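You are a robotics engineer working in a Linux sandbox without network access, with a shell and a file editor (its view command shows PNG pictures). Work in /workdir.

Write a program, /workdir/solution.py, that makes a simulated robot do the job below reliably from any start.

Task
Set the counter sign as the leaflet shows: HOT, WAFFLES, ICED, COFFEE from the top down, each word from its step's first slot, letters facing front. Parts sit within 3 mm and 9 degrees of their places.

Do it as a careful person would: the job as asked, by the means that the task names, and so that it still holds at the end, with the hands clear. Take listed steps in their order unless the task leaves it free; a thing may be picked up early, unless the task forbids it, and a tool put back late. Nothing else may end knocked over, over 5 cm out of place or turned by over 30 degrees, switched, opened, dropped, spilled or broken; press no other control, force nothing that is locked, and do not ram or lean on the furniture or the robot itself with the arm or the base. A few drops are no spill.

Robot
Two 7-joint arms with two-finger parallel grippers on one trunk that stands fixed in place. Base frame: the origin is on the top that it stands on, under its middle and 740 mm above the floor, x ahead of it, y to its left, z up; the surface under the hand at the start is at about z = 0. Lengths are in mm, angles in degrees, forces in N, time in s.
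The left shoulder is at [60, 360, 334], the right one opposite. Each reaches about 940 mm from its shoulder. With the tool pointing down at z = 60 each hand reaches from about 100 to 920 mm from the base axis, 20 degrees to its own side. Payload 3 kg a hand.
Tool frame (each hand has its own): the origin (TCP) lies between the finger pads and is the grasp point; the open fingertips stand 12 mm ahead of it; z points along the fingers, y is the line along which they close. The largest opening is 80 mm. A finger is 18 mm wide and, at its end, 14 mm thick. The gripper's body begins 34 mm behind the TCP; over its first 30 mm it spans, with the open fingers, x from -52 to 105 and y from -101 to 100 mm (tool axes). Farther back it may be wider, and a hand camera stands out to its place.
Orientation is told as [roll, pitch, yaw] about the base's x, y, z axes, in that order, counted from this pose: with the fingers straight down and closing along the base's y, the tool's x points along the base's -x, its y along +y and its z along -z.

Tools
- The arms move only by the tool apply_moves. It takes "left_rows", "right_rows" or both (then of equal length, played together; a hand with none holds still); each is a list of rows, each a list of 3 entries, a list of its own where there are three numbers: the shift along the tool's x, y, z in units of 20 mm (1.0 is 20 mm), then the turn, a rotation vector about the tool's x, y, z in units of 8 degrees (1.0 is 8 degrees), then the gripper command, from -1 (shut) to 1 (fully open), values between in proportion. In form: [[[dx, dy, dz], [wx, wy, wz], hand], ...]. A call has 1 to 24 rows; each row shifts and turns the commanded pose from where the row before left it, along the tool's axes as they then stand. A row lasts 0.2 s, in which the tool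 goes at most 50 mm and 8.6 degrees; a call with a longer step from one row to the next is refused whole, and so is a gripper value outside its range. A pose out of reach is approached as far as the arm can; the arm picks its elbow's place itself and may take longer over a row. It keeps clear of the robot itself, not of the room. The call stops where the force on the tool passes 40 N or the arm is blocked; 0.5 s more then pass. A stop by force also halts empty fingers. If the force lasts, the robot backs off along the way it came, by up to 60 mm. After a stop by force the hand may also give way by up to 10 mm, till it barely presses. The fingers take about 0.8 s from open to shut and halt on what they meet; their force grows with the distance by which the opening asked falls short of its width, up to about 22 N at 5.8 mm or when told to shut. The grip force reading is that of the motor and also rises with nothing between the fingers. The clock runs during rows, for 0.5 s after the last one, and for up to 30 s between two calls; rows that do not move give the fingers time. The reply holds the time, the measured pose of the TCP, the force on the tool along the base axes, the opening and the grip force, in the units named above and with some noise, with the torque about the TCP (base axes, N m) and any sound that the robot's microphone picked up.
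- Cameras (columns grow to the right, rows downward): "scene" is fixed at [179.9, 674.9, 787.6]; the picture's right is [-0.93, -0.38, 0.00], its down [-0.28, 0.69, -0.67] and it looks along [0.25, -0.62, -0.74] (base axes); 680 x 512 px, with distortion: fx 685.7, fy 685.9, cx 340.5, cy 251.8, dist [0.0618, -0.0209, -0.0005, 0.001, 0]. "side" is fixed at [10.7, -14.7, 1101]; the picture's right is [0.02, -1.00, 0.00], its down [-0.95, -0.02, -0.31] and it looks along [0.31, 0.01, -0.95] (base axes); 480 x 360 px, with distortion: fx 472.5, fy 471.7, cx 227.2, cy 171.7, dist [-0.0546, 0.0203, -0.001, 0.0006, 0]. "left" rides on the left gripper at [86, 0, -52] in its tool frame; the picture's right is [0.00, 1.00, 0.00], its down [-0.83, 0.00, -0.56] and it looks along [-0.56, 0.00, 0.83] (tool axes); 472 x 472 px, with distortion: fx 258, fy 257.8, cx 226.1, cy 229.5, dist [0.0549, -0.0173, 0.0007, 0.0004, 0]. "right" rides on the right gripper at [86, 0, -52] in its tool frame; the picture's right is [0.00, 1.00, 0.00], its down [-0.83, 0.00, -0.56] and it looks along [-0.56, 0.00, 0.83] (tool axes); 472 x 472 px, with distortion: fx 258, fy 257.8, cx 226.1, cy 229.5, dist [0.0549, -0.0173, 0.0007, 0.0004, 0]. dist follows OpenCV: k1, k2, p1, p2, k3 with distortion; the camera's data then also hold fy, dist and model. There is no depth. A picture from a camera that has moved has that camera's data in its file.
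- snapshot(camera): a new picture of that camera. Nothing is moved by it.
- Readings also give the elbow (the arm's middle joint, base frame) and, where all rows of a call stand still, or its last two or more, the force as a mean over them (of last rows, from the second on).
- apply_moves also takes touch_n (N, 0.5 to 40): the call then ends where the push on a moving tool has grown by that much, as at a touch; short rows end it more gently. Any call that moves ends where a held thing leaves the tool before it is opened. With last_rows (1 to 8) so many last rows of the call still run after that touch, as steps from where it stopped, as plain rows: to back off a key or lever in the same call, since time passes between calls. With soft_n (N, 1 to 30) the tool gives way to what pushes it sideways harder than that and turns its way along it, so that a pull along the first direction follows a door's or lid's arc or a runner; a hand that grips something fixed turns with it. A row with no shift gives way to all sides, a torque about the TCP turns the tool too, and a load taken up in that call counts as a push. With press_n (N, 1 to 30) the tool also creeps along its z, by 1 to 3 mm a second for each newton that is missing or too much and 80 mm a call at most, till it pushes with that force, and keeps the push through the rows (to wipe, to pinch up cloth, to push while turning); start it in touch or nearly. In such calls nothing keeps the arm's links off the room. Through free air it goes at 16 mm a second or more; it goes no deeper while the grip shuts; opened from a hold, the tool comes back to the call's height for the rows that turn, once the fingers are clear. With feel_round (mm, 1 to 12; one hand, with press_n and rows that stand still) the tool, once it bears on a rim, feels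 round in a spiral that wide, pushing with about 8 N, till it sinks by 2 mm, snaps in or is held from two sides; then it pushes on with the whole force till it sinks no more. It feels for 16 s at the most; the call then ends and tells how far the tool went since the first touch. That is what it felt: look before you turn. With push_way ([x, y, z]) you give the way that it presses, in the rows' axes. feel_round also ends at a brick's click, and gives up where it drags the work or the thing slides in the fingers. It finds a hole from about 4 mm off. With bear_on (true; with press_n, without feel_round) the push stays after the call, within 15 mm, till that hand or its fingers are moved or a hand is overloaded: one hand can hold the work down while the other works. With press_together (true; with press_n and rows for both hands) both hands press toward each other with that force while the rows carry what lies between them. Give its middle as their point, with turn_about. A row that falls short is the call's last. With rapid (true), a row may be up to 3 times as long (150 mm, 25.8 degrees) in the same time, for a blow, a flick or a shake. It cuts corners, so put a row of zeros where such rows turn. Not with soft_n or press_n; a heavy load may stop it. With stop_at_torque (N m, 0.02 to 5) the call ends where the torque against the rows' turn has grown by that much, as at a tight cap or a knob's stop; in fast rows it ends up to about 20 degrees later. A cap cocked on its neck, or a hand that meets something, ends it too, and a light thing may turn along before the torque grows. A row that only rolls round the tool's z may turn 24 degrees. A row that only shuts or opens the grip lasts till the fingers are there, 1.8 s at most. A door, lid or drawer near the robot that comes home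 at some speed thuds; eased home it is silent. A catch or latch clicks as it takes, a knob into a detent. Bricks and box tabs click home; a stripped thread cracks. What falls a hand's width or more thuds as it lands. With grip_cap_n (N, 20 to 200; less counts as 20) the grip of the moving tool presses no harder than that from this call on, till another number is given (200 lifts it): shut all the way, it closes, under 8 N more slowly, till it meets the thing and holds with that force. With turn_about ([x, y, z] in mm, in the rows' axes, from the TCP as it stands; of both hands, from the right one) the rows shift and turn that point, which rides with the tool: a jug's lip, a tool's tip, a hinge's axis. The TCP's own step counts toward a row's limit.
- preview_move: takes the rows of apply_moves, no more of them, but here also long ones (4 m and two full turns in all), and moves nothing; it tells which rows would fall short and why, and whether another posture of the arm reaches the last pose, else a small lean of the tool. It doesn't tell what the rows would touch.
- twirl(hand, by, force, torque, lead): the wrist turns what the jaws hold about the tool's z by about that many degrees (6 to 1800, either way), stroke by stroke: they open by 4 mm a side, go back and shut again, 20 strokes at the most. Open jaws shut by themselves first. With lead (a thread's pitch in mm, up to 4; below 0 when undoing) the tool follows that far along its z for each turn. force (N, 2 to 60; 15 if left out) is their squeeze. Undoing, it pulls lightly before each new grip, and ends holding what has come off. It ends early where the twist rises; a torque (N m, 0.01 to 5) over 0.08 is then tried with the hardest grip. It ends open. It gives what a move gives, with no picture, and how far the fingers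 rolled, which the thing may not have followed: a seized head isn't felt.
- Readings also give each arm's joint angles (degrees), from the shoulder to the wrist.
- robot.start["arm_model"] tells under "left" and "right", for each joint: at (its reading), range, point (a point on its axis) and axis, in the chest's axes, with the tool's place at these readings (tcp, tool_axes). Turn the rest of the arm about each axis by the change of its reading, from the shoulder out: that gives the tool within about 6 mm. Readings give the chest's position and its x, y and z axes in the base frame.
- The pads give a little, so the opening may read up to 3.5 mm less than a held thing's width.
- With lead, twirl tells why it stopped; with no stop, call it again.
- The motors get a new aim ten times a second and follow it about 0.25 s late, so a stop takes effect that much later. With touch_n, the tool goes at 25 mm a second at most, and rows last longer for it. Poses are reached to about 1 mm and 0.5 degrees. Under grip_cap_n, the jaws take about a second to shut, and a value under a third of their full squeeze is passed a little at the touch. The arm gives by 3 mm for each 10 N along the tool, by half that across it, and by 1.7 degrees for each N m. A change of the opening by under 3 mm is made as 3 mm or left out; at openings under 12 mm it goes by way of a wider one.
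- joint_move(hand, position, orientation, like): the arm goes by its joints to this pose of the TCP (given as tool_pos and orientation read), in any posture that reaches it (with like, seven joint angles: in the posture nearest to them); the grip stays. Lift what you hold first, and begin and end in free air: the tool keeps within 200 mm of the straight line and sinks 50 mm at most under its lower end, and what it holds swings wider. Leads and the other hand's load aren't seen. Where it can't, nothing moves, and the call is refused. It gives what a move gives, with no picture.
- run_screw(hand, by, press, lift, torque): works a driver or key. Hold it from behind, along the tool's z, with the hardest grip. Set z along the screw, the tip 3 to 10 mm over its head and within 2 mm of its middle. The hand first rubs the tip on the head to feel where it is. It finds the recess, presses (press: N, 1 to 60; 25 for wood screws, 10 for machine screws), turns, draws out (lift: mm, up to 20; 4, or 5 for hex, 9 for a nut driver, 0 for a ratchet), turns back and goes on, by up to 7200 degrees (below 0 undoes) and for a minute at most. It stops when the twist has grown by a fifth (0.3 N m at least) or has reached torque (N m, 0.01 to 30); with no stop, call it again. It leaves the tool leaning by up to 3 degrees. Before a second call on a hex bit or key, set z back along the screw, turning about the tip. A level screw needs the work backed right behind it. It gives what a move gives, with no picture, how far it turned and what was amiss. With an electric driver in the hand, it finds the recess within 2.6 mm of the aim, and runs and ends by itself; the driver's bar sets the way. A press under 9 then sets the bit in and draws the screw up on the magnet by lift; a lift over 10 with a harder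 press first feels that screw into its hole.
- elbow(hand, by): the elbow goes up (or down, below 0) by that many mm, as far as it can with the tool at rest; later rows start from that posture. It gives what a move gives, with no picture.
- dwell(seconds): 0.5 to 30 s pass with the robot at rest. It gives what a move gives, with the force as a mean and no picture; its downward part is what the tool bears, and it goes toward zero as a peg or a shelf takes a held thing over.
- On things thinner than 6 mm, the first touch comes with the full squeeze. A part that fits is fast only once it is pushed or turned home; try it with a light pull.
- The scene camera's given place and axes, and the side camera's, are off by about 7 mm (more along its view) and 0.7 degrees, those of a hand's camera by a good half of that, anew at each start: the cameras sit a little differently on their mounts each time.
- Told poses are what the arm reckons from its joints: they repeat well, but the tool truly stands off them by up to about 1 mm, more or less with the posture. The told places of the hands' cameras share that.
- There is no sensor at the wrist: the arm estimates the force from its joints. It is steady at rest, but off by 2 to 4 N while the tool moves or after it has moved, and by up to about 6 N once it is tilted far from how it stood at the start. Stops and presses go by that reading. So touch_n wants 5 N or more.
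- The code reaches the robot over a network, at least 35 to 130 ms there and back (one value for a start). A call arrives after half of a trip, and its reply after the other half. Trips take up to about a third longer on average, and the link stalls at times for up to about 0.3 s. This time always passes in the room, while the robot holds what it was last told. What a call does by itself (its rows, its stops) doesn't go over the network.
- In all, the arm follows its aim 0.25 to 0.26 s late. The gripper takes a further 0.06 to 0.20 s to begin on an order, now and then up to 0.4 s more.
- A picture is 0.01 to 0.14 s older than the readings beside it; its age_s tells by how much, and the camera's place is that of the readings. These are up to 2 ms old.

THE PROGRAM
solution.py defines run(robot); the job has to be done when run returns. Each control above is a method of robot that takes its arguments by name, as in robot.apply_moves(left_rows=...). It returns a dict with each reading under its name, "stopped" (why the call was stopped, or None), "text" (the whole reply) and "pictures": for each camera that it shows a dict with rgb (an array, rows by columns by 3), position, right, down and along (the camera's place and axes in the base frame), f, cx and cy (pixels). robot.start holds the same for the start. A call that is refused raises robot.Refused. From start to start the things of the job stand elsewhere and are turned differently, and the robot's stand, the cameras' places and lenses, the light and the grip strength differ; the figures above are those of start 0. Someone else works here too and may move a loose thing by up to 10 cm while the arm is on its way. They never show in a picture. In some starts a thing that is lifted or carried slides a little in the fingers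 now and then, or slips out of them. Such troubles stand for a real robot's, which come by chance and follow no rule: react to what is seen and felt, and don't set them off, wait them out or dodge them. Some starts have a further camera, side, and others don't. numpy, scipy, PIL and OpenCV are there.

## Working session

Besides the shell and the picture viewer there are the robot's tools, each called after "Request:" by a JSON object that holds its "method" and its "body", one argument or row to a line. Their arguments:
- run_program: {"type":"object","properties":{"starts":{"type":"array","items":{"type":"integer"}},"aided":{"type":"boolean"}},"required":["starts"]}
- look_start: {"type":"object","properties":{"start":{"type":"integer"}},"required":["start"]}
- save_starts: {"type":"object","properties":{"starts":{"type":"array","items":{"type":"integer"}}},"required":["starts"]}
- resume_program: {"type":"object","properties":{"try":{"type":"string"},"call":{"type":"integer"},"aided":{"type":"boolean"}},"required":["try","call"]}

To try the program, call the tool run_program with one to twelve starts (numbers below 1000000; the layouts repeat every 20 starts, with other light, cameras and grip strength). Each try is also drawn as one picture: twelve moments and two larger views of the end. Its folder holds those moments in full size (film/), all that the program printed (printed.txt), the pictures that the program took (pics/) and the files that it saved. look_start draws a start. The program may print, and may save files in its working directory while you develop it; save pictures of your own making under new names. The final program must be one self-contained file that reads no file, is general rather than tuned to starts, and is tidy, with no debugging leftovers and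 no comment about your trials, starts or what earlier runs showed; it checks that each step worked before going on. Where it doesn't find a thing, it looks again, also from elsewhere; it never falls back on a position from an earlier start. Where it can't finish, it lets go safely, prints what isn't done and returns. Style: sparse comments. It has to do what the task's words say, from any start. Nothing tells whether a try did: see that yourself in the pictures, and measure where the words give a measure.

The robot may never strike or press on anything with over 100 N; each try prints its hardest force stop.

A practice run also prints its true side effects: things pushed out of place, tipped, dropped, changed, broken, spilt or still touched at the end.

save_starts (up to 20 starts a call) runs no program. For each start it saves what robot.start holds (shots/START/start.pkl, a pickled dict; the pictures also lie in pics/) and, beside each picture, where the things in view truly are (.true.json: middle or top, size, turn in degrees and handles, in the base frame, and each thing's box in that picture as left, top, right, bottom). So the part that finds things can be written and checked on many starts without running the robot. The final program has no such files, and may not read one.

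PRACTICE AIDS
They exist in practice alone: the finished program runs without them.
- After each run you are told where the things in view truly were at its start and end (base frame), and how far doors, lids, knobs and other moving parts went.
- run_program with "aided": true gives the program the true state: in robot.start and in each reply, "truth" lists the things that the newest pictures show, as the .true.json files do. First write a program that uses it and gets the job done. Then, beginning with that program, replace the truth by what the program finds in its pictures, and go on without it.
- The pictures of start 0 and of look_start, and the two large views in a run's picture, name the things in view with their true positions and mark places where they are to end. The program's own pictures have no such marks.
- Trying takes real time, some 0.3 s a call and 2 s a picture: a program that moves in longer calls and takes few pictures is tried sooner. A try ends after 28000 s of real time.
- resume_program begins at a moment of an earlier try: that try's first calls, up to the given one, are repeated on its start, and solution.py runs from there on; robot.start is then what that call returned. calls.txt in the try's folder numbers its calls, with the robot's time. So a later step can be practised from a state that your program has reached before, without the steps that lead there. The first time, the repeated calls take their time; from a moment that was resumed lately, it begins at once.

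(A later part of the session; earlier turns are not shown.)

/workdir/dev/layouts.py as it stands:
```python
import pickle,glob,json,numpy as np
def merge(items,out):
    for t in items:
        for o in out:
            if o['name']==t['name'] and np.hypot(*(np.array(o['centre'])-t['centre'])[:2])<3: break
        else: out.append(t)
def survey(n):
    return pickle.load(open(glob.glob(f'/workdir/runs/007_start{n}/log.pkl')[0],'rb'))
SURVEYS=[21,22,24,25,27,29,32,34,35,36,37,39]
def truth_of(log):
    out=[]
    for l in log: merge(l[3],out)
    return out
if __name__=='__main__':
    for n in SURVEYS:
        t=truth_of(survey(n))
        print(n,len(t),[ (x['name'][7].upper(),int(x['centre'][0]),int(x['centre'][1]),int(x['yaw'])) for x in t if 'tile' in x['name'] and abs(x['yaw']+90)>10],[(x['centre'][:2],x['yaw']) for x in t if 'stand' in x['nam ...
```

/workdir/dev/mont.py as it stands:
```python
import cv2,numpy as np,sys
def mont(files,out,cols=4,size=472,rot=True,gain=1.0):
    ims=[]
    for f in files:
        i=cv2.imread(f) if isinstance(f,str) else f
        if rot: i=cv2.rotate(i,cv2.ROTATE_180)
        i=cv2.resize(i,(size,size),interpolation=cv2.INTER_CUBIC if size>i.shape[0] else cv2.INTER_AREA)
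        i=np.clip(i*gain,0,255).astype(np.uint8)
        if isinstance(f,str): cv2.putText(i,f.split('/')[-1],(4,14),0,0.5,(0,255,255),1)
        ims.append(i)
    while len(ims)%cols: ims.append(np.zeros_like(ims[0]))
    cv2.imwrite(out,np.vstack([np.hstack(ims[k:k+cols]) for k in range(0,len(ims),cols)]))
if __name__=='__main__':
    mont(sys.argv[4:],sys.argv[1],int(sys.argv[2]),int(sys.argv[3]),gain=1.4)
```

Request:
{"method": "run_program", "body": {
  "starts": [2030,3171,4412,5653,6894,7135,8376,9617,10858,11099]
}}

```text
start 2030: the program ran to its end; ended at 845 s after 579 calls; force stops 0; side effects: none; picture: runs/034_start2030/film.png
truly, at the start (base frame, mm): sign stand middle [373.0, -39.0, 64.0], turned -89.0 degrees; letter c tile middle [268.0, 177.0, 26.0], turned -90.0 degrees; letter o tile middle [268.0, -313.0, 26.0], turned -90.0 degrees; letter f tile middle [368.0, 327.0, 26.0], turned -90.0 degrees; letter f tile middle [268.0, 297.0, 26.0], turned -90.0 degrees; letter e tile middle [468.0, 237.0, 26.0], turned -90.0 degrees; letter e tile middle [368.0, -403.0, 26.0], turned -90.0 degrees; letter i tile middle [268.0, -373.0, 26.0], turned -90.0 degrees; letter c tile middle [368.0, -223.0, 26.0], turned -90.0 degrees; letter e tile middle [468.0, -313.0, 26.0], turned -90.0 degrees; letter d tile middle [468.0, 177.0, 26.0], turned -90.0 degrees; letter w tile middle [422.0, 193.0, 26.0], turned 29.0 degrees; letter a tile middle [268.0, -253.0, 26.0], turned -90.0 degrees; letter f tile middle [430.0, -305.0, 26.0], turned 165.0 degrees; letter f tile middle [468.0, -373.0, 26.0], turned -90.0 degrees; letter l tile middle [368.0, 147.0, 26.0], turned -90.0 degrees
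truly, at the end (base frame, mm): sign stand middle [375.0, -39.0, 64.0], turned -89.0 degrees; letter c tile middle [351.0, 24.0, 72.0], turned -89.0 degrees; letter o tile middle [305.0, 22.0, 38.0], turned -89.0 degrees; letter f tile middle [305.0, -9.0, 38.0], turned -90.0 degrees; letter f tile middle [397.0, -8.0, 106.0], turned -89.0 degrees; letter e tile middle [307.0, -102.0, 38.0], turned -89.0 degrees; letter e tile middle [306.0, -70.0, 38.0], turned -89.0 degrees; letter i tile middle [350.0, 54.0, 72.0], turned -89.0 degrees; letter c tile middle [304.0, 54.0, 38.0], turned -89.0 degrees; letter e tile middle [399.0, -100.0, 106.0], turned -89.0 degrees; letter d tile middle [352.0, -39.0, 72.0], turned -89.0 degrees; letter w tile middle [397.0, 54.0, 106.0], turned -89.0 degrees; letter a tile middle [397.0, 23.0, 106.0], turned -89.0 degrees; letter f tile middle [305.0, -39.0, 38.0], turned -89.0 degrees; letter f tile middle [397.0, -38.0, 106.0], turned -89.0 degrees; letter l tile middle [398.0, -70.0, 106.0], turned -89.0 degrees
COFFEE is set.
ICED is set.
WAFFLES is set.
HOT is set.

start 3171: the program ran to its end; ended at 794 s after 562 calls; force stops 0; side effects: none; picture: runs/034_start3171/film.png
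truly, at the start (base frame, mm): sign stand middle [368.0, -38.0, 64.0], turned -90.0 degrees; letter c tile middle [273.0, 202.0, 26.0], turned -89.0 degrees; letter o tile middle [268.0, -313.0, 26.0], turned -90.0 degrees; letter f tile middle [371.0, 354.0, 26.0], turned -89.0 degrees; letter f tile middle [271.0, 322.0, 26.0], turned -89.0 degrees; letter e tile middle [472.0, 266.0, 26.0], turned -89.0 degrees; letter e tile middle [368.0, -403.0, 26.0], turned -90.0 degrees; letter i tile middle [268.0, -373.0, 26.0], turned -90.0 degrees; letter c tile middle [368.0, -223.0, 26.0], turned -90.0 degrees; letter e tile middle [430.0, -332.0, 26.0], turned -5.0 degrees; letter d tile middle [473.0, 206.0, 26.0], turned -89.0 degrees; letter w tile middle [427.0, 269.0, 26.0], turned 18.0 degrees; letter a tile middle [268.0, -253.0, 26.0], turned -90.0 degrees; letter f tile middle [468.0, -253.0, 26.0], turned -90.0 degrees; letter f tile middle [468.0, -373.0, 26.0], turned -90.0 degrees; letter l tile middle [374.0, 174.0, 26.0], turned -89.0 degrees
truly, at the end (base frame, mm): sign stand middle [369.0, -37.0, 64.0], turned -91.0 degrees; letter c tile middle [347.0, 25.0, 72.0], turned -91.0 degrees; letter o tile middle [301.0, 26.0, 38.0], turned -90.0 degrees; letter f tile middle [301.0, -5.0, 38.0], turned -90.0 degrees; letter f tile middle [300.0, -36.0, 38.0], turned -91.0 degrees; letter e tile middle [392.0, -100.0, 106.0], turned -91.0 degrees; letter e tile middle [300.0, -68.0, 38.0], turned -91.0 degrees; letter i tile middle [346.0, 56.0, 72.0], turned -90.0 degrees; letter c tile middle [301.0, 57.0, 38.0], turned -91.0 degrees; letter e tile middle [347.0, -6.0, 72.0], turned -91.0 degrees; letter d tile middle [346.0, -37.0, 72.0],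 turned -91.0 degrees; letter w tile middle [393.0, 55.0, 106.0], turned -91.0 degrees; letter a tile middle [393.0, 24.0, 106.0], turned -90.0 degrees; letter f tile middle [392.0, -37.0, 106.0], turned -91.0 degrees; letter f tile middle [392.0, -6.0, 106.0], turned -91.0 degrees; letter l tile middle [392.0, -69.0, 106.0], turned -91.0 degrees
COFFEE is set.
ICED is set.
WAFFLES is set.
HOT is set.

start 4412: the program ran to its end; ended at 796 s after 557 calls; force stops 0; side effects: none; picture: runs/034_start4412/film.png
truly, at the start (base frame, mm): sign stand middle [389.0, 57.0, 64.0], turned -88.0 degrees; letter c tile middle [271.0, 290.0, 26.0], turned -92.0 degrees; letter o tile middle [247.0, -213.0, 26.0], turned -91.0 degrees; letter f tile middle [375.0, 437.0, 26.0], turned -92.0 degrees; letter f tile middle [274.0, 410.0, 26.0], turned -92.0 degrees; letter e tile middle [473.0, 345.0, 26.0], turned -92.0 degrees; letter e tile middle [345.0, -304.0, 26.0], turned -91.0 degrees; letter i tile middle [246.0, -273.0, 26.0], turned -91.0 degrees; letter c tile middle [348.0, -124.0, 26.0], turned -91.0 degrees; letter e tile middle [447.0, -215.0, 26.0], turned -91.0 degrees; letter d tile middle [471.0, 285.0, 26.0], turned -92.0 degrees; letter w tile middle [408.0, 295.0, 26.0], turned 152.0 degrees; letter a tile middle [247.0, -153.0, 26.0], turned -91.0 degrees; letter f tile middle [447.0, -155.0, 26.0], turned -91.0 degrees; letter f tile middle [446.0, -275.0, 26.0], turned -91.0 degrees; letter l tile middle [370.0, 257.0, 26.0], turned -92.0 degrees
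truly, at the end (base frame, mm): sign stand middle [390.0, 58.0, 64.0], turned -89.0 degrees; letter c tile middle [365.0, 120.0, 72.0], turned -89.0 degrees; letter o tile middle [320.0, 118.0, 38.0], turned -89.0 degrees; letter f tile middle [321.0, 88.0, 38.0], turned -89.0 degrees; letter f tile middle [413.0, 58.0, 106.0], turned -89.0 degrees; letter e tile middle [366.0, 88.0, 72.0], turned -88.0 degrees; letter e tile middle [414.0, -4.0, 106.0], turned -89.0 degrees; letter i tile middle [365.0, 150.0, 72.0], turned -88.0 degrees; letter c tile middle [319.0, 150.0, 38.0], turned -89.0 degrees; letter e tile middle [322.0, -6.0, 38.0], turned -89.0 degrees; letter d tile middle [367.0, 57.0, 72.0], turned -89.0 degrees; letter w tile middle [411.0, 151.0, 106.0], turned -89.0 degrees; letter a tile middle [412.0, 120.0, 106.0], turned -89.0 degrees; letter f tile middle [412.0, 89.0, 106.0], turned -89.0 degrees; letter f tile middle [321.0, 56.0, 38.0], turned -89.0 degrees; letter l tile middle [414.0, 27.0, 106.0], turned -89.0 degrees
COFFEE is set.
ICED is set.
WAFFLES is set.
HOT is set.

start 5653: the program ran to its end; ended at 865 s after 576 calls; force stops 0; side effects: none; picture: runs/034_start5653/film.png
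truly, at the start (base frame, mm): sign stand middle [401.0, -37.0, 64.0], turned -93.0 degrees; letter c tile middle [248.0, 198.0, 26.0], turned -87.0 degrees; letter o tile middle [235.0, -318.0, 26.0], turned -92.0 degrees; letter f tile middle [340.0, 353.0, 26.0], turned -87.0 degrees; letter f tile middle [242.0, 318.0, 26.0], turned -87.0 degrees; letter e tile middle [445.0, 269.0, 26.0], turned -87.0 degrees; letter e tile middle [331.0, -412.0, 26.0], turned -92.0 degrees; letter i tile middle [232.0, -378.0, 26.0], turned -92.0 degrees; letter c tile middle [339.0, -232.0, 26.0], turned -92.0 degrees; letter e tile middle [435.0, -326.0, 26.0], turned -92.0 degrees; letter d tile middle [448.0, 209.0, 26.0], turned -87.0 degrees; letter w tile middle [318.0, 289.0, 26.0], turned 61.0 degrees; letter a tile middle [238.0, -258.0, 26.0], turned -92.0 degrees; letter f tile middle [437.0, -266.0, 26.0], turned -92.0 degrees; letter f tile middle [432.0, -386.0, 26.0], turned -92.0 degrees; letter l tile middle [349.0, 174.0, 26.0], turned -87.0 degrees
truly, at the end (base frame, mm): sign stand middle [402.0, -37.0, 64.0], turned -94.0 degrees; letter c tile middle [339.0, 61.0, 38.0], turned -93.0 degrees; letter o tile middle [474.0, 21.0, 140.0], turned -93.0 degrees; letter f tile middle [425.0, -7.0, 106.0], turned -93.0 degrees; letter f tile middle [424.0, -38.0, 106.0], turned -93.0 degrees; letter e tile middle [380.0, -5.0, 72.0], turned -93.0 degrees; letter e tile middle [421.0, -100.0, 106.0], turned -94.0 degrees; letter i tile middle [384.0, 57.0, 72.0], turned -94.0 degrees; letter c tile middle [382.0, 26.0, 72.0], turned -93.0 degrees; letter e tile middle [329.0, -95.0, 38.0], turned -93.0 degrees; letter d tile middle [378.0, -36.0, 72.0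], turned -94.0 degrees; letter w tile middle [429.0, 55.0, 106.0], turned -93.0 degrees; letter a tile middle [428.0, 23.0, 106.0], turned -94.0 degrees; letter f tile middle [333.0, -32.0, 38.0], turned -94.0 degrees; letter f tile middle [334.0, -2.0, 38.0], turned -94.0 degrees; letter l tile middle [423.0, -70.0, 106.0], turned -94.0 degrees
COFFEE is set.
ICED is set.
WAFFLES is set.
HOT is set.

start 6894: the program ran to its end; ended at 1118 s after 714 calls; force stops 0; side effects: none; picture: runs/034_start6894/film.png
truly, at the start (base frame, mm): sign stand middle [289.0, -35.0, 64.0], turned -89.0 degrees; letter c tile middle [225.0, 183.0, 26.0], turned -92.0 degrees; letter o tile middle [218.0, -313.0, 26.0], turned -90.0 degrees; letter f tile middle [330.0, 330.0, 26.0], turned -92.0 degrees; letter f tile middle [229.0, 303.0, 26.0], turned -92.0 degrees; letter e tile middle [427.0, 237.0, 26.0], turned -92.0 degrees; letter e tile middle [318.0, -403.0, 26.0], turned -90.0 degrees; letter i tile middle [218.0, -373.0, 26.0], turned -90.0 degrees; letter c tile middle [318.0, -223.0, 26.0], turned -90.0 degrees; letter e tile middle [379.0, -364.0, 26.0], turned 131.0 degrees; letter d tile middle [425.0, 177.0, 26.0], turned -92.0 degrees; letter w tile middle [294.0, 214.0, 26.0], turned 160.0 degrees; letter a tile middle [218.0, -253.0, 26.0], turned -90.0 degrees; letter f tile middle [418.0, -253.0, 26.0], turned -90.0 degrees; letter f tile middle [418.0, -373.0, 26.0], turned -90.0 degrees; letter l tile middle [324.0, 150.0, 26.0], turned -92.0 degrees
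truly, at the end (base frame, mm): sign stand middle [291.0, -34.0, 64.0], turned -89.0 degrees; letter c tile middle [221.0, 58.0, 38.0], turned -89.0 degrees; letter o tile middle [360.0, 28.0, 140.0], turned -89.0 degrees; letter f tile middle [222.0, -4.0, 38.0], turned -89.0 degrees; letter f tile middle [314.0, -34.0, 106.0], turned -90.0 degrees; letter e tile middle [223.0, -97.0, 38.0], turned -89.0 degrees; letter e tile middle [315.0, -96.0, 106.0], turned -89.0 degrees; letter i tile middle [267.0, 58.0, 72.0], turned -89.0 degrees; letter c tile middle [267.0, 28.0, 72.0], turned -89.0 degrees; letter e tile middle [222.0, -67.0, 38.0], turned -89.0 degrees; letter d tile middle [268.0, -34.0, 72.0], turned -89.0 degrees; letter w tile middle [312.0, 59.0, 106.0], turned -89.0 degrees; letter a tile middle [314.0, 28.0, 106.0], turned -89.0 degrees; letter f tile middle [313.0, -3.0, 106.0], turned -89.0 degrees; letter f tile middle [222.0, -35.0, 38.0], turned -89.0 degrees; letter l tile middle [315.0, -66.0, 106.0], turned -90.0 degrees
COFFEE is set.
ICED is set.
WAFFLES is set.
HOT is set.

start 7135: the program ran to its end; ended at 889 s after 604 calls; force stops 0; side effects: none; picture: runs/034_start7135/film.png
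truly, at the start (base frame, mm): sign stand middle [376.0, -40.0, 64.0], turned -89.0 degrees; letter c tile middle [272.0, 197.0, 26.0], turned -85.0 degrees; letter o tile middle [254.0, -312.0, 26.0], turned -89.0 degrees; letter f tile middle [359.0, 355.0, 26.0], turned -85.0 degrees; letter f tile middle [262.0, 317.0, 26.0], turned -85.0 degrees; letter e tile middle [466.0, 275.0, 26.0], turned -85.0 degrees; letter e tile middle [355.0, -401.0, 26.0], turned -89.0 degrees; letter i tile middle [255.0, -372.0, 26.0], turned -89.0 degrees; letter c tile middle [353.0, -221.0, 26.0], turned -89.0 degrees; letter e tile middle [482.0, -307.0, 26.0], turned 109.0 degrees; letter d tile middle [471.0, 215.0, 26.0], turned -85.0 degrees; letter w tile middle [427.0, 247.0, 26.0], turned -53.0 degrees; letter a tile middle [254.0, -252.0, 26.0], turned -89.0 degrees; letter f tile middle [429.0, -292.0, 26.0], turned -67.0 degrees; letter f tile middle [455.0, -370.0, 26.0], turned -89.0 degrees; letter l tile middle [374.0, 176.0, 26.0], turned -85.0 degrees
truly, at the end (base frame, mm): sign stand middle [378.0, -39.0, 64.0], turned -90.0 degrees; letter c tile middle [354.0, 23.0, 72.0], turned -90.0 degrees; letter o tile middle [446.0, 23.0, 140.0], turned -90.0 degrees; letter f tile middle [401.0, -7.0, 106.0], turned -90.0 degrees; letter f tile middle [400.0, -39.0, 106.0], turned -89.0 degrees; letter e tile middle [309.0, -71.0, 38.0], turned -90.0 degrees; letter e tile middle [355.0, -8.0, 72.0], turned -90.0 degrees; letter i tile middle [354.0, 53.0, 72.0], turned -89.0 degrees; letter c tile middle [308.0, 53.0, 38.0], turned -89.0 degrees; letter e tile middle [401.0, -100.0, 106.0], turned -90.0 degrees; letter d tile middle [355.0, -40.0, 72.0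], turned -90.0 degrees; letter w tile middle [399.0, 54.0, 106.0], turned -90.0 degrees; letter a tile middle [400.0, 23.0, 106.0], turned -90.0 degrees; letter f tile middle [308.0, -8.0, 38.0], turned -90.0 degrees; letter f tile middle [309.0, -40.0, 38.0], turned -90.0 degrees; letter l tile middle [401.0, -70.0, 106.0], turned -90.0 degrees
COFFEE is set.
ICED is set.
WAFFLES is set.
HOT is set.

start 8376: the program ran to its end; ended at 1143 s after 739 calls; force stops 0; side effects: none; picture: runs/034_start8376/film.png
truly, at the start (base frame, mm): sign stand middle [302.0, -35.0, 64.0], turned -90.0 degrees; letter c tile middle [187.0, 187.0, 26.0], turned -91.0 degrees; letter o tile middle [218.0, -313.0, 26.0], turned -90.0 degrees; letter f tile middle [290.0, 335.0, 26.0], turned -91.0 degrees; letter f tile middle [189.0, 307.0, 26.0], turned -91.0 degrees; letter e tile middle [388.0, 244.0, 26.0], turned -91.0 degrees; letter e tile middle [318.0, -403.0, 26.0], turned -90.0 degrees; letter i tile middle [218.0, -373.0, 26.0], turned -90.0 degrees; letter c tile middle [318.0, -223.0, 26.0], turned -90.0 degrees; letter e tile middle [418.0, -313.0, 26.0], turned -90.0 degrees; letter d tile middle [387.0, 184.0, 26.0], turned -91.0 degrees; letter w tile middle [335.0, 270.0, 26.0], turned 27.0 degrees; letter a tile middle [218.0, -253.0, 26.0], turned -90.0 degrees; letter f tile middle [381.0, -295.0, 26.0], turned 123.0 degrees; letter f tile middle [418.0, -373.0, 26.0], turned -90.0 degrees; letter l tile middle [287.0, 155.0, 26.0], turned -91.0 degrees
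truly, at the end (base frame, mm): sign stand middle [304.0, -36.0, 64.0], turned -90.0 degrees; letter c tile middle [234.0, 57.0, 38.0], turned -89.0 degrees; letter o tile middle [372.0, 26.0, 140.0], turned -89.0 degrees; letter f tile middle [234.0, -36.0, 38.0], turned -90.0 degrees; letter f tile middle [327.0, -36.0, 106.0], turned -90.0 degrees; letter e tile middle [235.0, -68.0, 38.0], turned -90.0 degrees; letter e tile middle [280.0, -5.0, 72.0], turned -89.0 degrees; letter i tile middle [280.0, 57.0, 72.0], turned -89.0 degrees; letter c tile middle [280.0, 26.0, 72.0], turned -89.0 degrees; letter e tile middle [327.0, -97.0, 106.0], turned -89.0 degrees; letter d tile middle [281.0, -36.0, 72.0], turned -89.0 degrees; letter w tile middle [326.0, 57.0, 106.0], turned -90.0 degrees; letter a tile middle [326.0, 26.0, 106.0], turned -90.0 degrees; letter f tile middle [234.0, -5.0, 38.0], turned -90.0 degrees; letter f tile middle [327.0, -4.0, 106.0], turned -90.0 degrees; letter l tile middle [327.0, -67.0, 106.0], turned -90.0 degrees
COFFEE is set.
ICED is set.
WAFFLES is set.
HOT is set.

start 9617: the program ran to its end; ended at 808 s after 497 calls; force stops 0; side effects: none; picture: runs/034_start9617/film.png
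truly, at the start (base frame, mm): sign stand middle [330.0, -34.0, 64.0], turned -90.0 degrees; letter c tile middle [268.0, 177.0, 26.0], turned -90.0 degrees; letter o tile middle [268.0, -313.0, 26.0], turned -90.0 degrees; letter f tile middle [368.0, 327.0, 26.0], turned -90.0 degrees; letter f tile middle [268.0, 297.0, 26.0], turned -90.0 degrees; letter e tile middle [468.0, 237.0, 26.0], turned -90.0 degrees; letter e tile middle [368.0, -403.0, 26.0], turned -90.0 degrees; letter i tile middle [268.0, -373.0, 26.0], turned -90.0 degrees; letter c tile middle [368.0, -223.0, 26.0], turned -90.0 degrees; letter e tile middle [469.0, -334.0, 26.0], turned -90.0 degrees; letter d tile middle [468.0, 177.0, 26.0], turned -90.0 degrees; letter w tile middle [428.0, 288.0, 26.0], turned -153.0 degrees; letter a tile middle [268.0, -253.0, 26.0], turned -90.0 degrees; letter f tile middle [430.0, -251.0, 26.0], turned 100.0 degrees; letter f tile middle [468.0, -373.0, 26.0], turned -90.0 degrees; letter l tile middle [368.0, 147.0, 26.0], turned -90.0 degrees
truly, at the end (base frame, mm): sign stand middle [333.0, -33.0, 64.0], turned -90.0 degrees; letter c tile middle [310.0, 29.0, 72.0], turned -90.0 degrees; letter o tile middle [402.0, 28.0, 140.0], turned -90.0 degrees; letter f tile middle [264.0, -1.0, 38.0], turned -90.0 degrees; letter f tile middle [263.0, -33.0, 38.0], turned -90.0 degrees; letter e tile middle [263.0, -94.0, 38.0], turned -91.0 degrees; letter e tile middle [263.0, -63.0, 38.0], turned -90.0 degrees; letter i tile middle [310.0, 60.0, 72.0], turned -90.0 degrees; letter c tile middle [264.0, 60.0, 38.0], turned -90.0 degrees; letter e tile middle [469.0, -334.0, 26.0], turned -90.0 degrees; letter d tile middle [310.0, -33.0, 72.0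], turned -91.0 degrees; letter w tile middle [356.0, 59.0, 106.0], turned -90.0 degrees; letter a tile middle [356.0, 28.0, 106.0], turned -90.0 degrees; letter f tile middle [356.0, -2.0, 106.0], turned -90.0 degrees; letter f tile middle [468.0, -373.0, 26.0], turned -90.0 degrees; letter l tile middle [356.0, -65.0, 106.0], turned -91.0 degrees
COFFEE is set.
ICED is set.
Not done: WAFFLES lacks F, E.
HOT is set.

start 10858: the program ran to its end; ended at 890 s after 613 calls; force stops 0; side effects: none; picture: runs/034_start10858/film.png
truly, at the start (base frame, mm): sign stand middle [301.0, -42.0, 64.0], turned -91.0 degrees; letter c tile middle [273.0, 181.0, 26.0], turned -90.0 degrees; letter o tile middle [268.0, -313.0, 26.0], turned -90.0 degrees; letter f tile middle [372.0, 331.0, 26.0], turned -90.0 degrees; letter f tile middle [272.0, 301.0, 26.0], turned -90.0 degrees; letter e tile middle [473.0, 242.0, 26.0], turned -90.0 degrees; letter e tile middle [368.0, -403.0, 26.0], turned -90.0 degrees; letter i tile middle [268.0, -373.0, 26.0], turned -90.0 degrees; letter c tile middle [368.0, -223.0, 26.0], turned -90.0 degrees; letter e tile middle [468.0, -313.0, 26.0], turned -90.0 degrees; letter d tile middle [473.0, 182.0, 26.0], turned -90.0 degrees; letter w tile middle [416.0, 182.0, 26.0], turned -32.0 degrees; letter a tile middle [268.0, -253.0, 26.0], turned -90.0 degrees; letter f tile middle [468.0, -253.0, 26.0], turned -90.0 degrees; letter f tile middle [468.0, -373.0, 26.0], turned -90.0 degrees; letter l tile middle [373.0, 151.0, 26.0], turned -90.0 degrees
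truly, at the end (base frame, mm): sign stand middle [303.0, -41.0, 64.0], turned -92.0 degrees; letter c tile middle [280.0, 22.0, 72.0], turned -92.0 degrees; letter o tile middle [373.0, 19.0, 140.0], turned -91.0 degrees; letter f tile middle [234.0, -8.0, 38.0], turned -92.0 degrees; letter f tile middle [233.0, -39.0, 38.0], turned -92.0 degrees; letter e tile middle [232.0, -101.0, 38.0], turned -92.0 degrees; letter e tile middle [233.0, -70.0, 38.0], turned -92.0 degrees; letter i tile middle [282.0, 53.0, 72.0], turned -91.0 degrees; letter c tile middle [235.0, 54.0, 38.0], turned -91.0 degrees; letter e tile middle [324.0, -103.0, 106.0], turned -92.0 degrees; letter d tile middle [279.0, -41.0, 72.0], turned -91.0 degrees; letter w tile middle [328.0, 51.0, 106.0], turned -91.0 degrees; letter a tile middle [327.0, 20.0, 106.0], turned -91.0 degrees; letter f tile middle [325.0, -41.0, 106.0], turned -92.0 degrees; letter f tile middle [326.0, -10.0, 106.0], turned -92.0 degrees; letter l tile middle [324.0, -73.0, 106.0], turned -92.0 degrees
COFFEE is set.
ICED is set.
WAFFLES is set.
HOT is set.

start 11099: the program ran to its end; ended at 820 s after 568 calls; force stops 0; side effects: none; picture: runs/034_start11099/film.png
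truly, at the start (base frame, mm): sign stand middle [368.0, 62.0, 64.0], turned -90.0 degrees; letter c tile middle [264.0, 275.0, 26.0], turned -90.0 degrees; letter o tile middle [268.0, -213.0, 26.0], turned -90.0 degrees; letter f tile middle [363.0, 425.0, 26.0], turned -90.0 degrees; letter f tile middle [263.0, 395.0, 26.0], turned -90.0 degrees; letter e tile middle [464.0, 336.0, 26.0], turned -90.0 degrees; letter e tile middle [368.0, -303.0, 26.0], turned -90.0 degrees; letter i tile middle [268.0, -273.0, 26.0], turned -90.0 degrees; letter c tile middle [368.0, -123.0, 26.0], turned -90.0 degrees; letter e tile middle [431.0, -242.0, 26.0], turned -10.0 degrees; letter d tile middle [464.0, 276.0, 26.0], turned -90.0 degrees; letter w tile middle [319.0, 313.0, 26.0], turned 27.0 degrees; letter a tile middle [268.0, -153.0, 26.0], turned -90.0 degrees; letter f tile middle [468.0, -153.0, 26.0], turned -90.0 degrees; letter f tile middle [468.0, -273.0, 26.0], turned -90.0 degrees; letter l tile middle [364.0, 245.0, 26.0], turned -90.0 degrees
truly, at the end (base frame, mm): sign stand middle [369.0, 62.0, 64.0], turned -90.0 degrees; letter c tile middle [346.0, 125.0, 72.0], turned -90.0 degrees; letter o tile middle [438.0, 125.0, 140.0], turned -90.0 degrees; letter f tile middle [300.0, 94.0, 38.0], turned -90.0 degrees; letter f tile middle [392.0, 63.0, 106.0], turned -90.0 degrees; letter e tile middle [346.0, 93.0, 72.0], turned -90.0 degrees; letter e tile middle [300.0, 32.0, 38.0], turned -90.0 degrees; letter i tile middle [346.0, 155.0, 72.0], turned -90.0 degrees; letter c tile middle [300.0, 156.0, 38.0], turned -90.0 degrees; letter e tile middle [300.0, 1.0, 38.0], turned -90.0 degrees; letter d tile middle [345.0, 63.0, 72.0], turned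 -90.0 degrees; letter w tile middle [392.0, 155.0, 106.0], turned -90.0 degrees; letter a tile middle [392.0, 124.0, 106.0], turned -90.0 degrees; letter f tile middle [300.0, 63.0, 38.0], turned -90.0 degrees; letter f tile middle [392.0, 93.0, 106.0], turned -91.0 degrees; letter l tile middle [391.0, 31.0, 106.0], turned -90.0 degrees
COFFEE is set.
ICED is set.
WAFFLES is set.
HOT is set.
```

```bash
cd /workdir; ls runs/034_start9617 runs/034_start9617/pics | head -80; cat runs/034_start9617/printed.txt; cat build.sh; cat dev/lib.py
```

```text
runs/034_start9617:
calls.txt
film
film.png
pics
printed.txt
solution.py

runs/034_start9617/pics:
000_left.json
000_left.png
000_right.json
000_right.png
000_scene.json
000_scene.png
000_side.json
000_side.png
007_left.json
007_left.png
010_left.json
010_left.png
012_left.json
012_left.png
016_left.json
016_left.png
018_left.json
018_left.png
023_right.json
023_right.png
025_right.json
025_right.png
028_right.json
028_right.png
031_right.json
031_right.png
034_right.json
034_right.png
041_left.json
041_left.png
050_right.json
050_right.png
055_right.json
055_right.png
064_left.json
064_left.png
069_left.json
069_left.png
079_right.json
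079_right.png
085_right.json
085_right.png
087_right.json
087_right.png
096_right.json
096_right.png
099_right.json
099_right.png
104_right.json
104_right.png
110_right.json
110_right.png
113_right.json
113_right.png
121_right.json
121_right.png
123_right.json
123_right.png
129_right.json
129_right.png
139_left.json
139_left.png
141_left.json
141_left.png
149_left.json
149_left.png
151_left.json
151_left.png
157_left.json
157_left.png
168_right.json
COFFEE is set.
ICED is set.
Not done: WAFFLES lacks F, E.
HOT is set.
#!/bin/bash
cd /workdir
if [ "$1" = final ]; then cat src/[0-8]*.py | grep -v '#DBG' > solution.py; else cat src/*.py > solution.py; fi
python3 -m py_compile solution.py && wc -l solution.py
import glob,sys,pickle,time
sys.path.insert(0,'/workdir/dev')
for f in sorted(glob.glob('/workdir/src/[0-8]*.py')):
    exec(compile(open(f).read(),f,'exec'))
from layouts import *
from mont import mont
np.set_printoptions(precision=2,suppress=True,linewidth=170)
NOM=pose((86.5,0,-52.1),Rotation.from_euler('xyz',[-34.2,0,90],degrees=True).as_matrix())
def view_of(l,mount=NOM):
    h,tag,r,truth,pic=l
    tool=pose(r[h+'_tool_pos'],told_frame(pic)[:3,:3]@NOM[:3,:3].T)
    v=View(pic,tool,r[h+'_finger_gap'],mount); v.hand=h; v.tag=tag
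    return v
def canvas(v,k=2,gain=None):
    im=v.rgb[...,::-1]; im=255*np.clip(im/np.percentile(im,99.5),0,1)**.8
    return cv2.resize(im,None,fx=k,fy=k,interpolation=cv2.INTER_CUBIC).clip(0,255).astype(np.uint8).copy()
def draw_box(im,v,frame,half,col=(0,255,0),k=2):
    c=lattice(*[(-1,1)]*3); p=((v.project(carry(frame,c*half))+.5)*k-.5)
    for i in range(8):
        for j in range(i):
            if np.abs(c[i]-c[j]).sum()==2: cv2.line(im,tuple((p[i]*16).astype(int)),tuple((p[j]*16).astype(int)),col,1,cv2.LINE_AA,4)
def draw_edges(im,v,edges,col=(0,255,0),k=2):
    a=(v.project(edges[:,0]-edges[:,1])+.5)*k-.5;b=(v.project(edges[:,0]+edges[:,1])+.5)*k-.5
    for p,q in zip(a,b): cv2.line(im,tuple((p*16).astype(int)),tuple((q*16).astype(int)),col,1,cv2.LINE_AA,4)
def dbg(*a): print(*a)
def load(run):
    import os
    d=sorted(glob.glob(f'/workdir/runs/{run}*'))[-1]
    return pickle.load(open(d+'/views.pkl','rb'))
def vw(e,mount=None):
    p=dict(e['picture']); p['rgb']=cv2.imdecode(p['jpg'],1)
    return View(p,e['tool'],e['gap'],e['mount'] if mount is None else mount)
def scene_of(e):
    s=Scene(); s.stand=e['stand']; s.trays=e['trays']; s.leaflets=e['leaflets']; s.seated={}
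    for k,l in e['seated'].items(): s.seated[k]=Tile(s.seat(*k)); s.seated[k].letter=l
    for f,l in e['loose']:
        t=Tile(f); t.letter=l; s.loose.append(t)
    if s.trays: s.measure_room()
    return s
def show(run,idx,cols=3,size=620,boxes=True):
    L=load(run); ims=[]
    for i in idx:
        e=L[i]; v=vw(e); im=canvas(v,2)
        if boxes:
            for f,l in e['loose']:
                if v.frames(v.project(f[:3,3])): draw_box(im,v,f,TILE_HALF)
            if e['hold'] is not None: draw_box(im,v,v.tool@inverse(e['hold']),TILE_HALF,(255,255,0))
        im=cv2.rotate(im,cv2.ROTATE_180); cv2.putText(im,str(i),(8,30),0,1,(0,0,255),2); ims.append(im)
    mont(ims,'/workdir/view/a.png',min(cols,len(ims)),size,rot=False)
```

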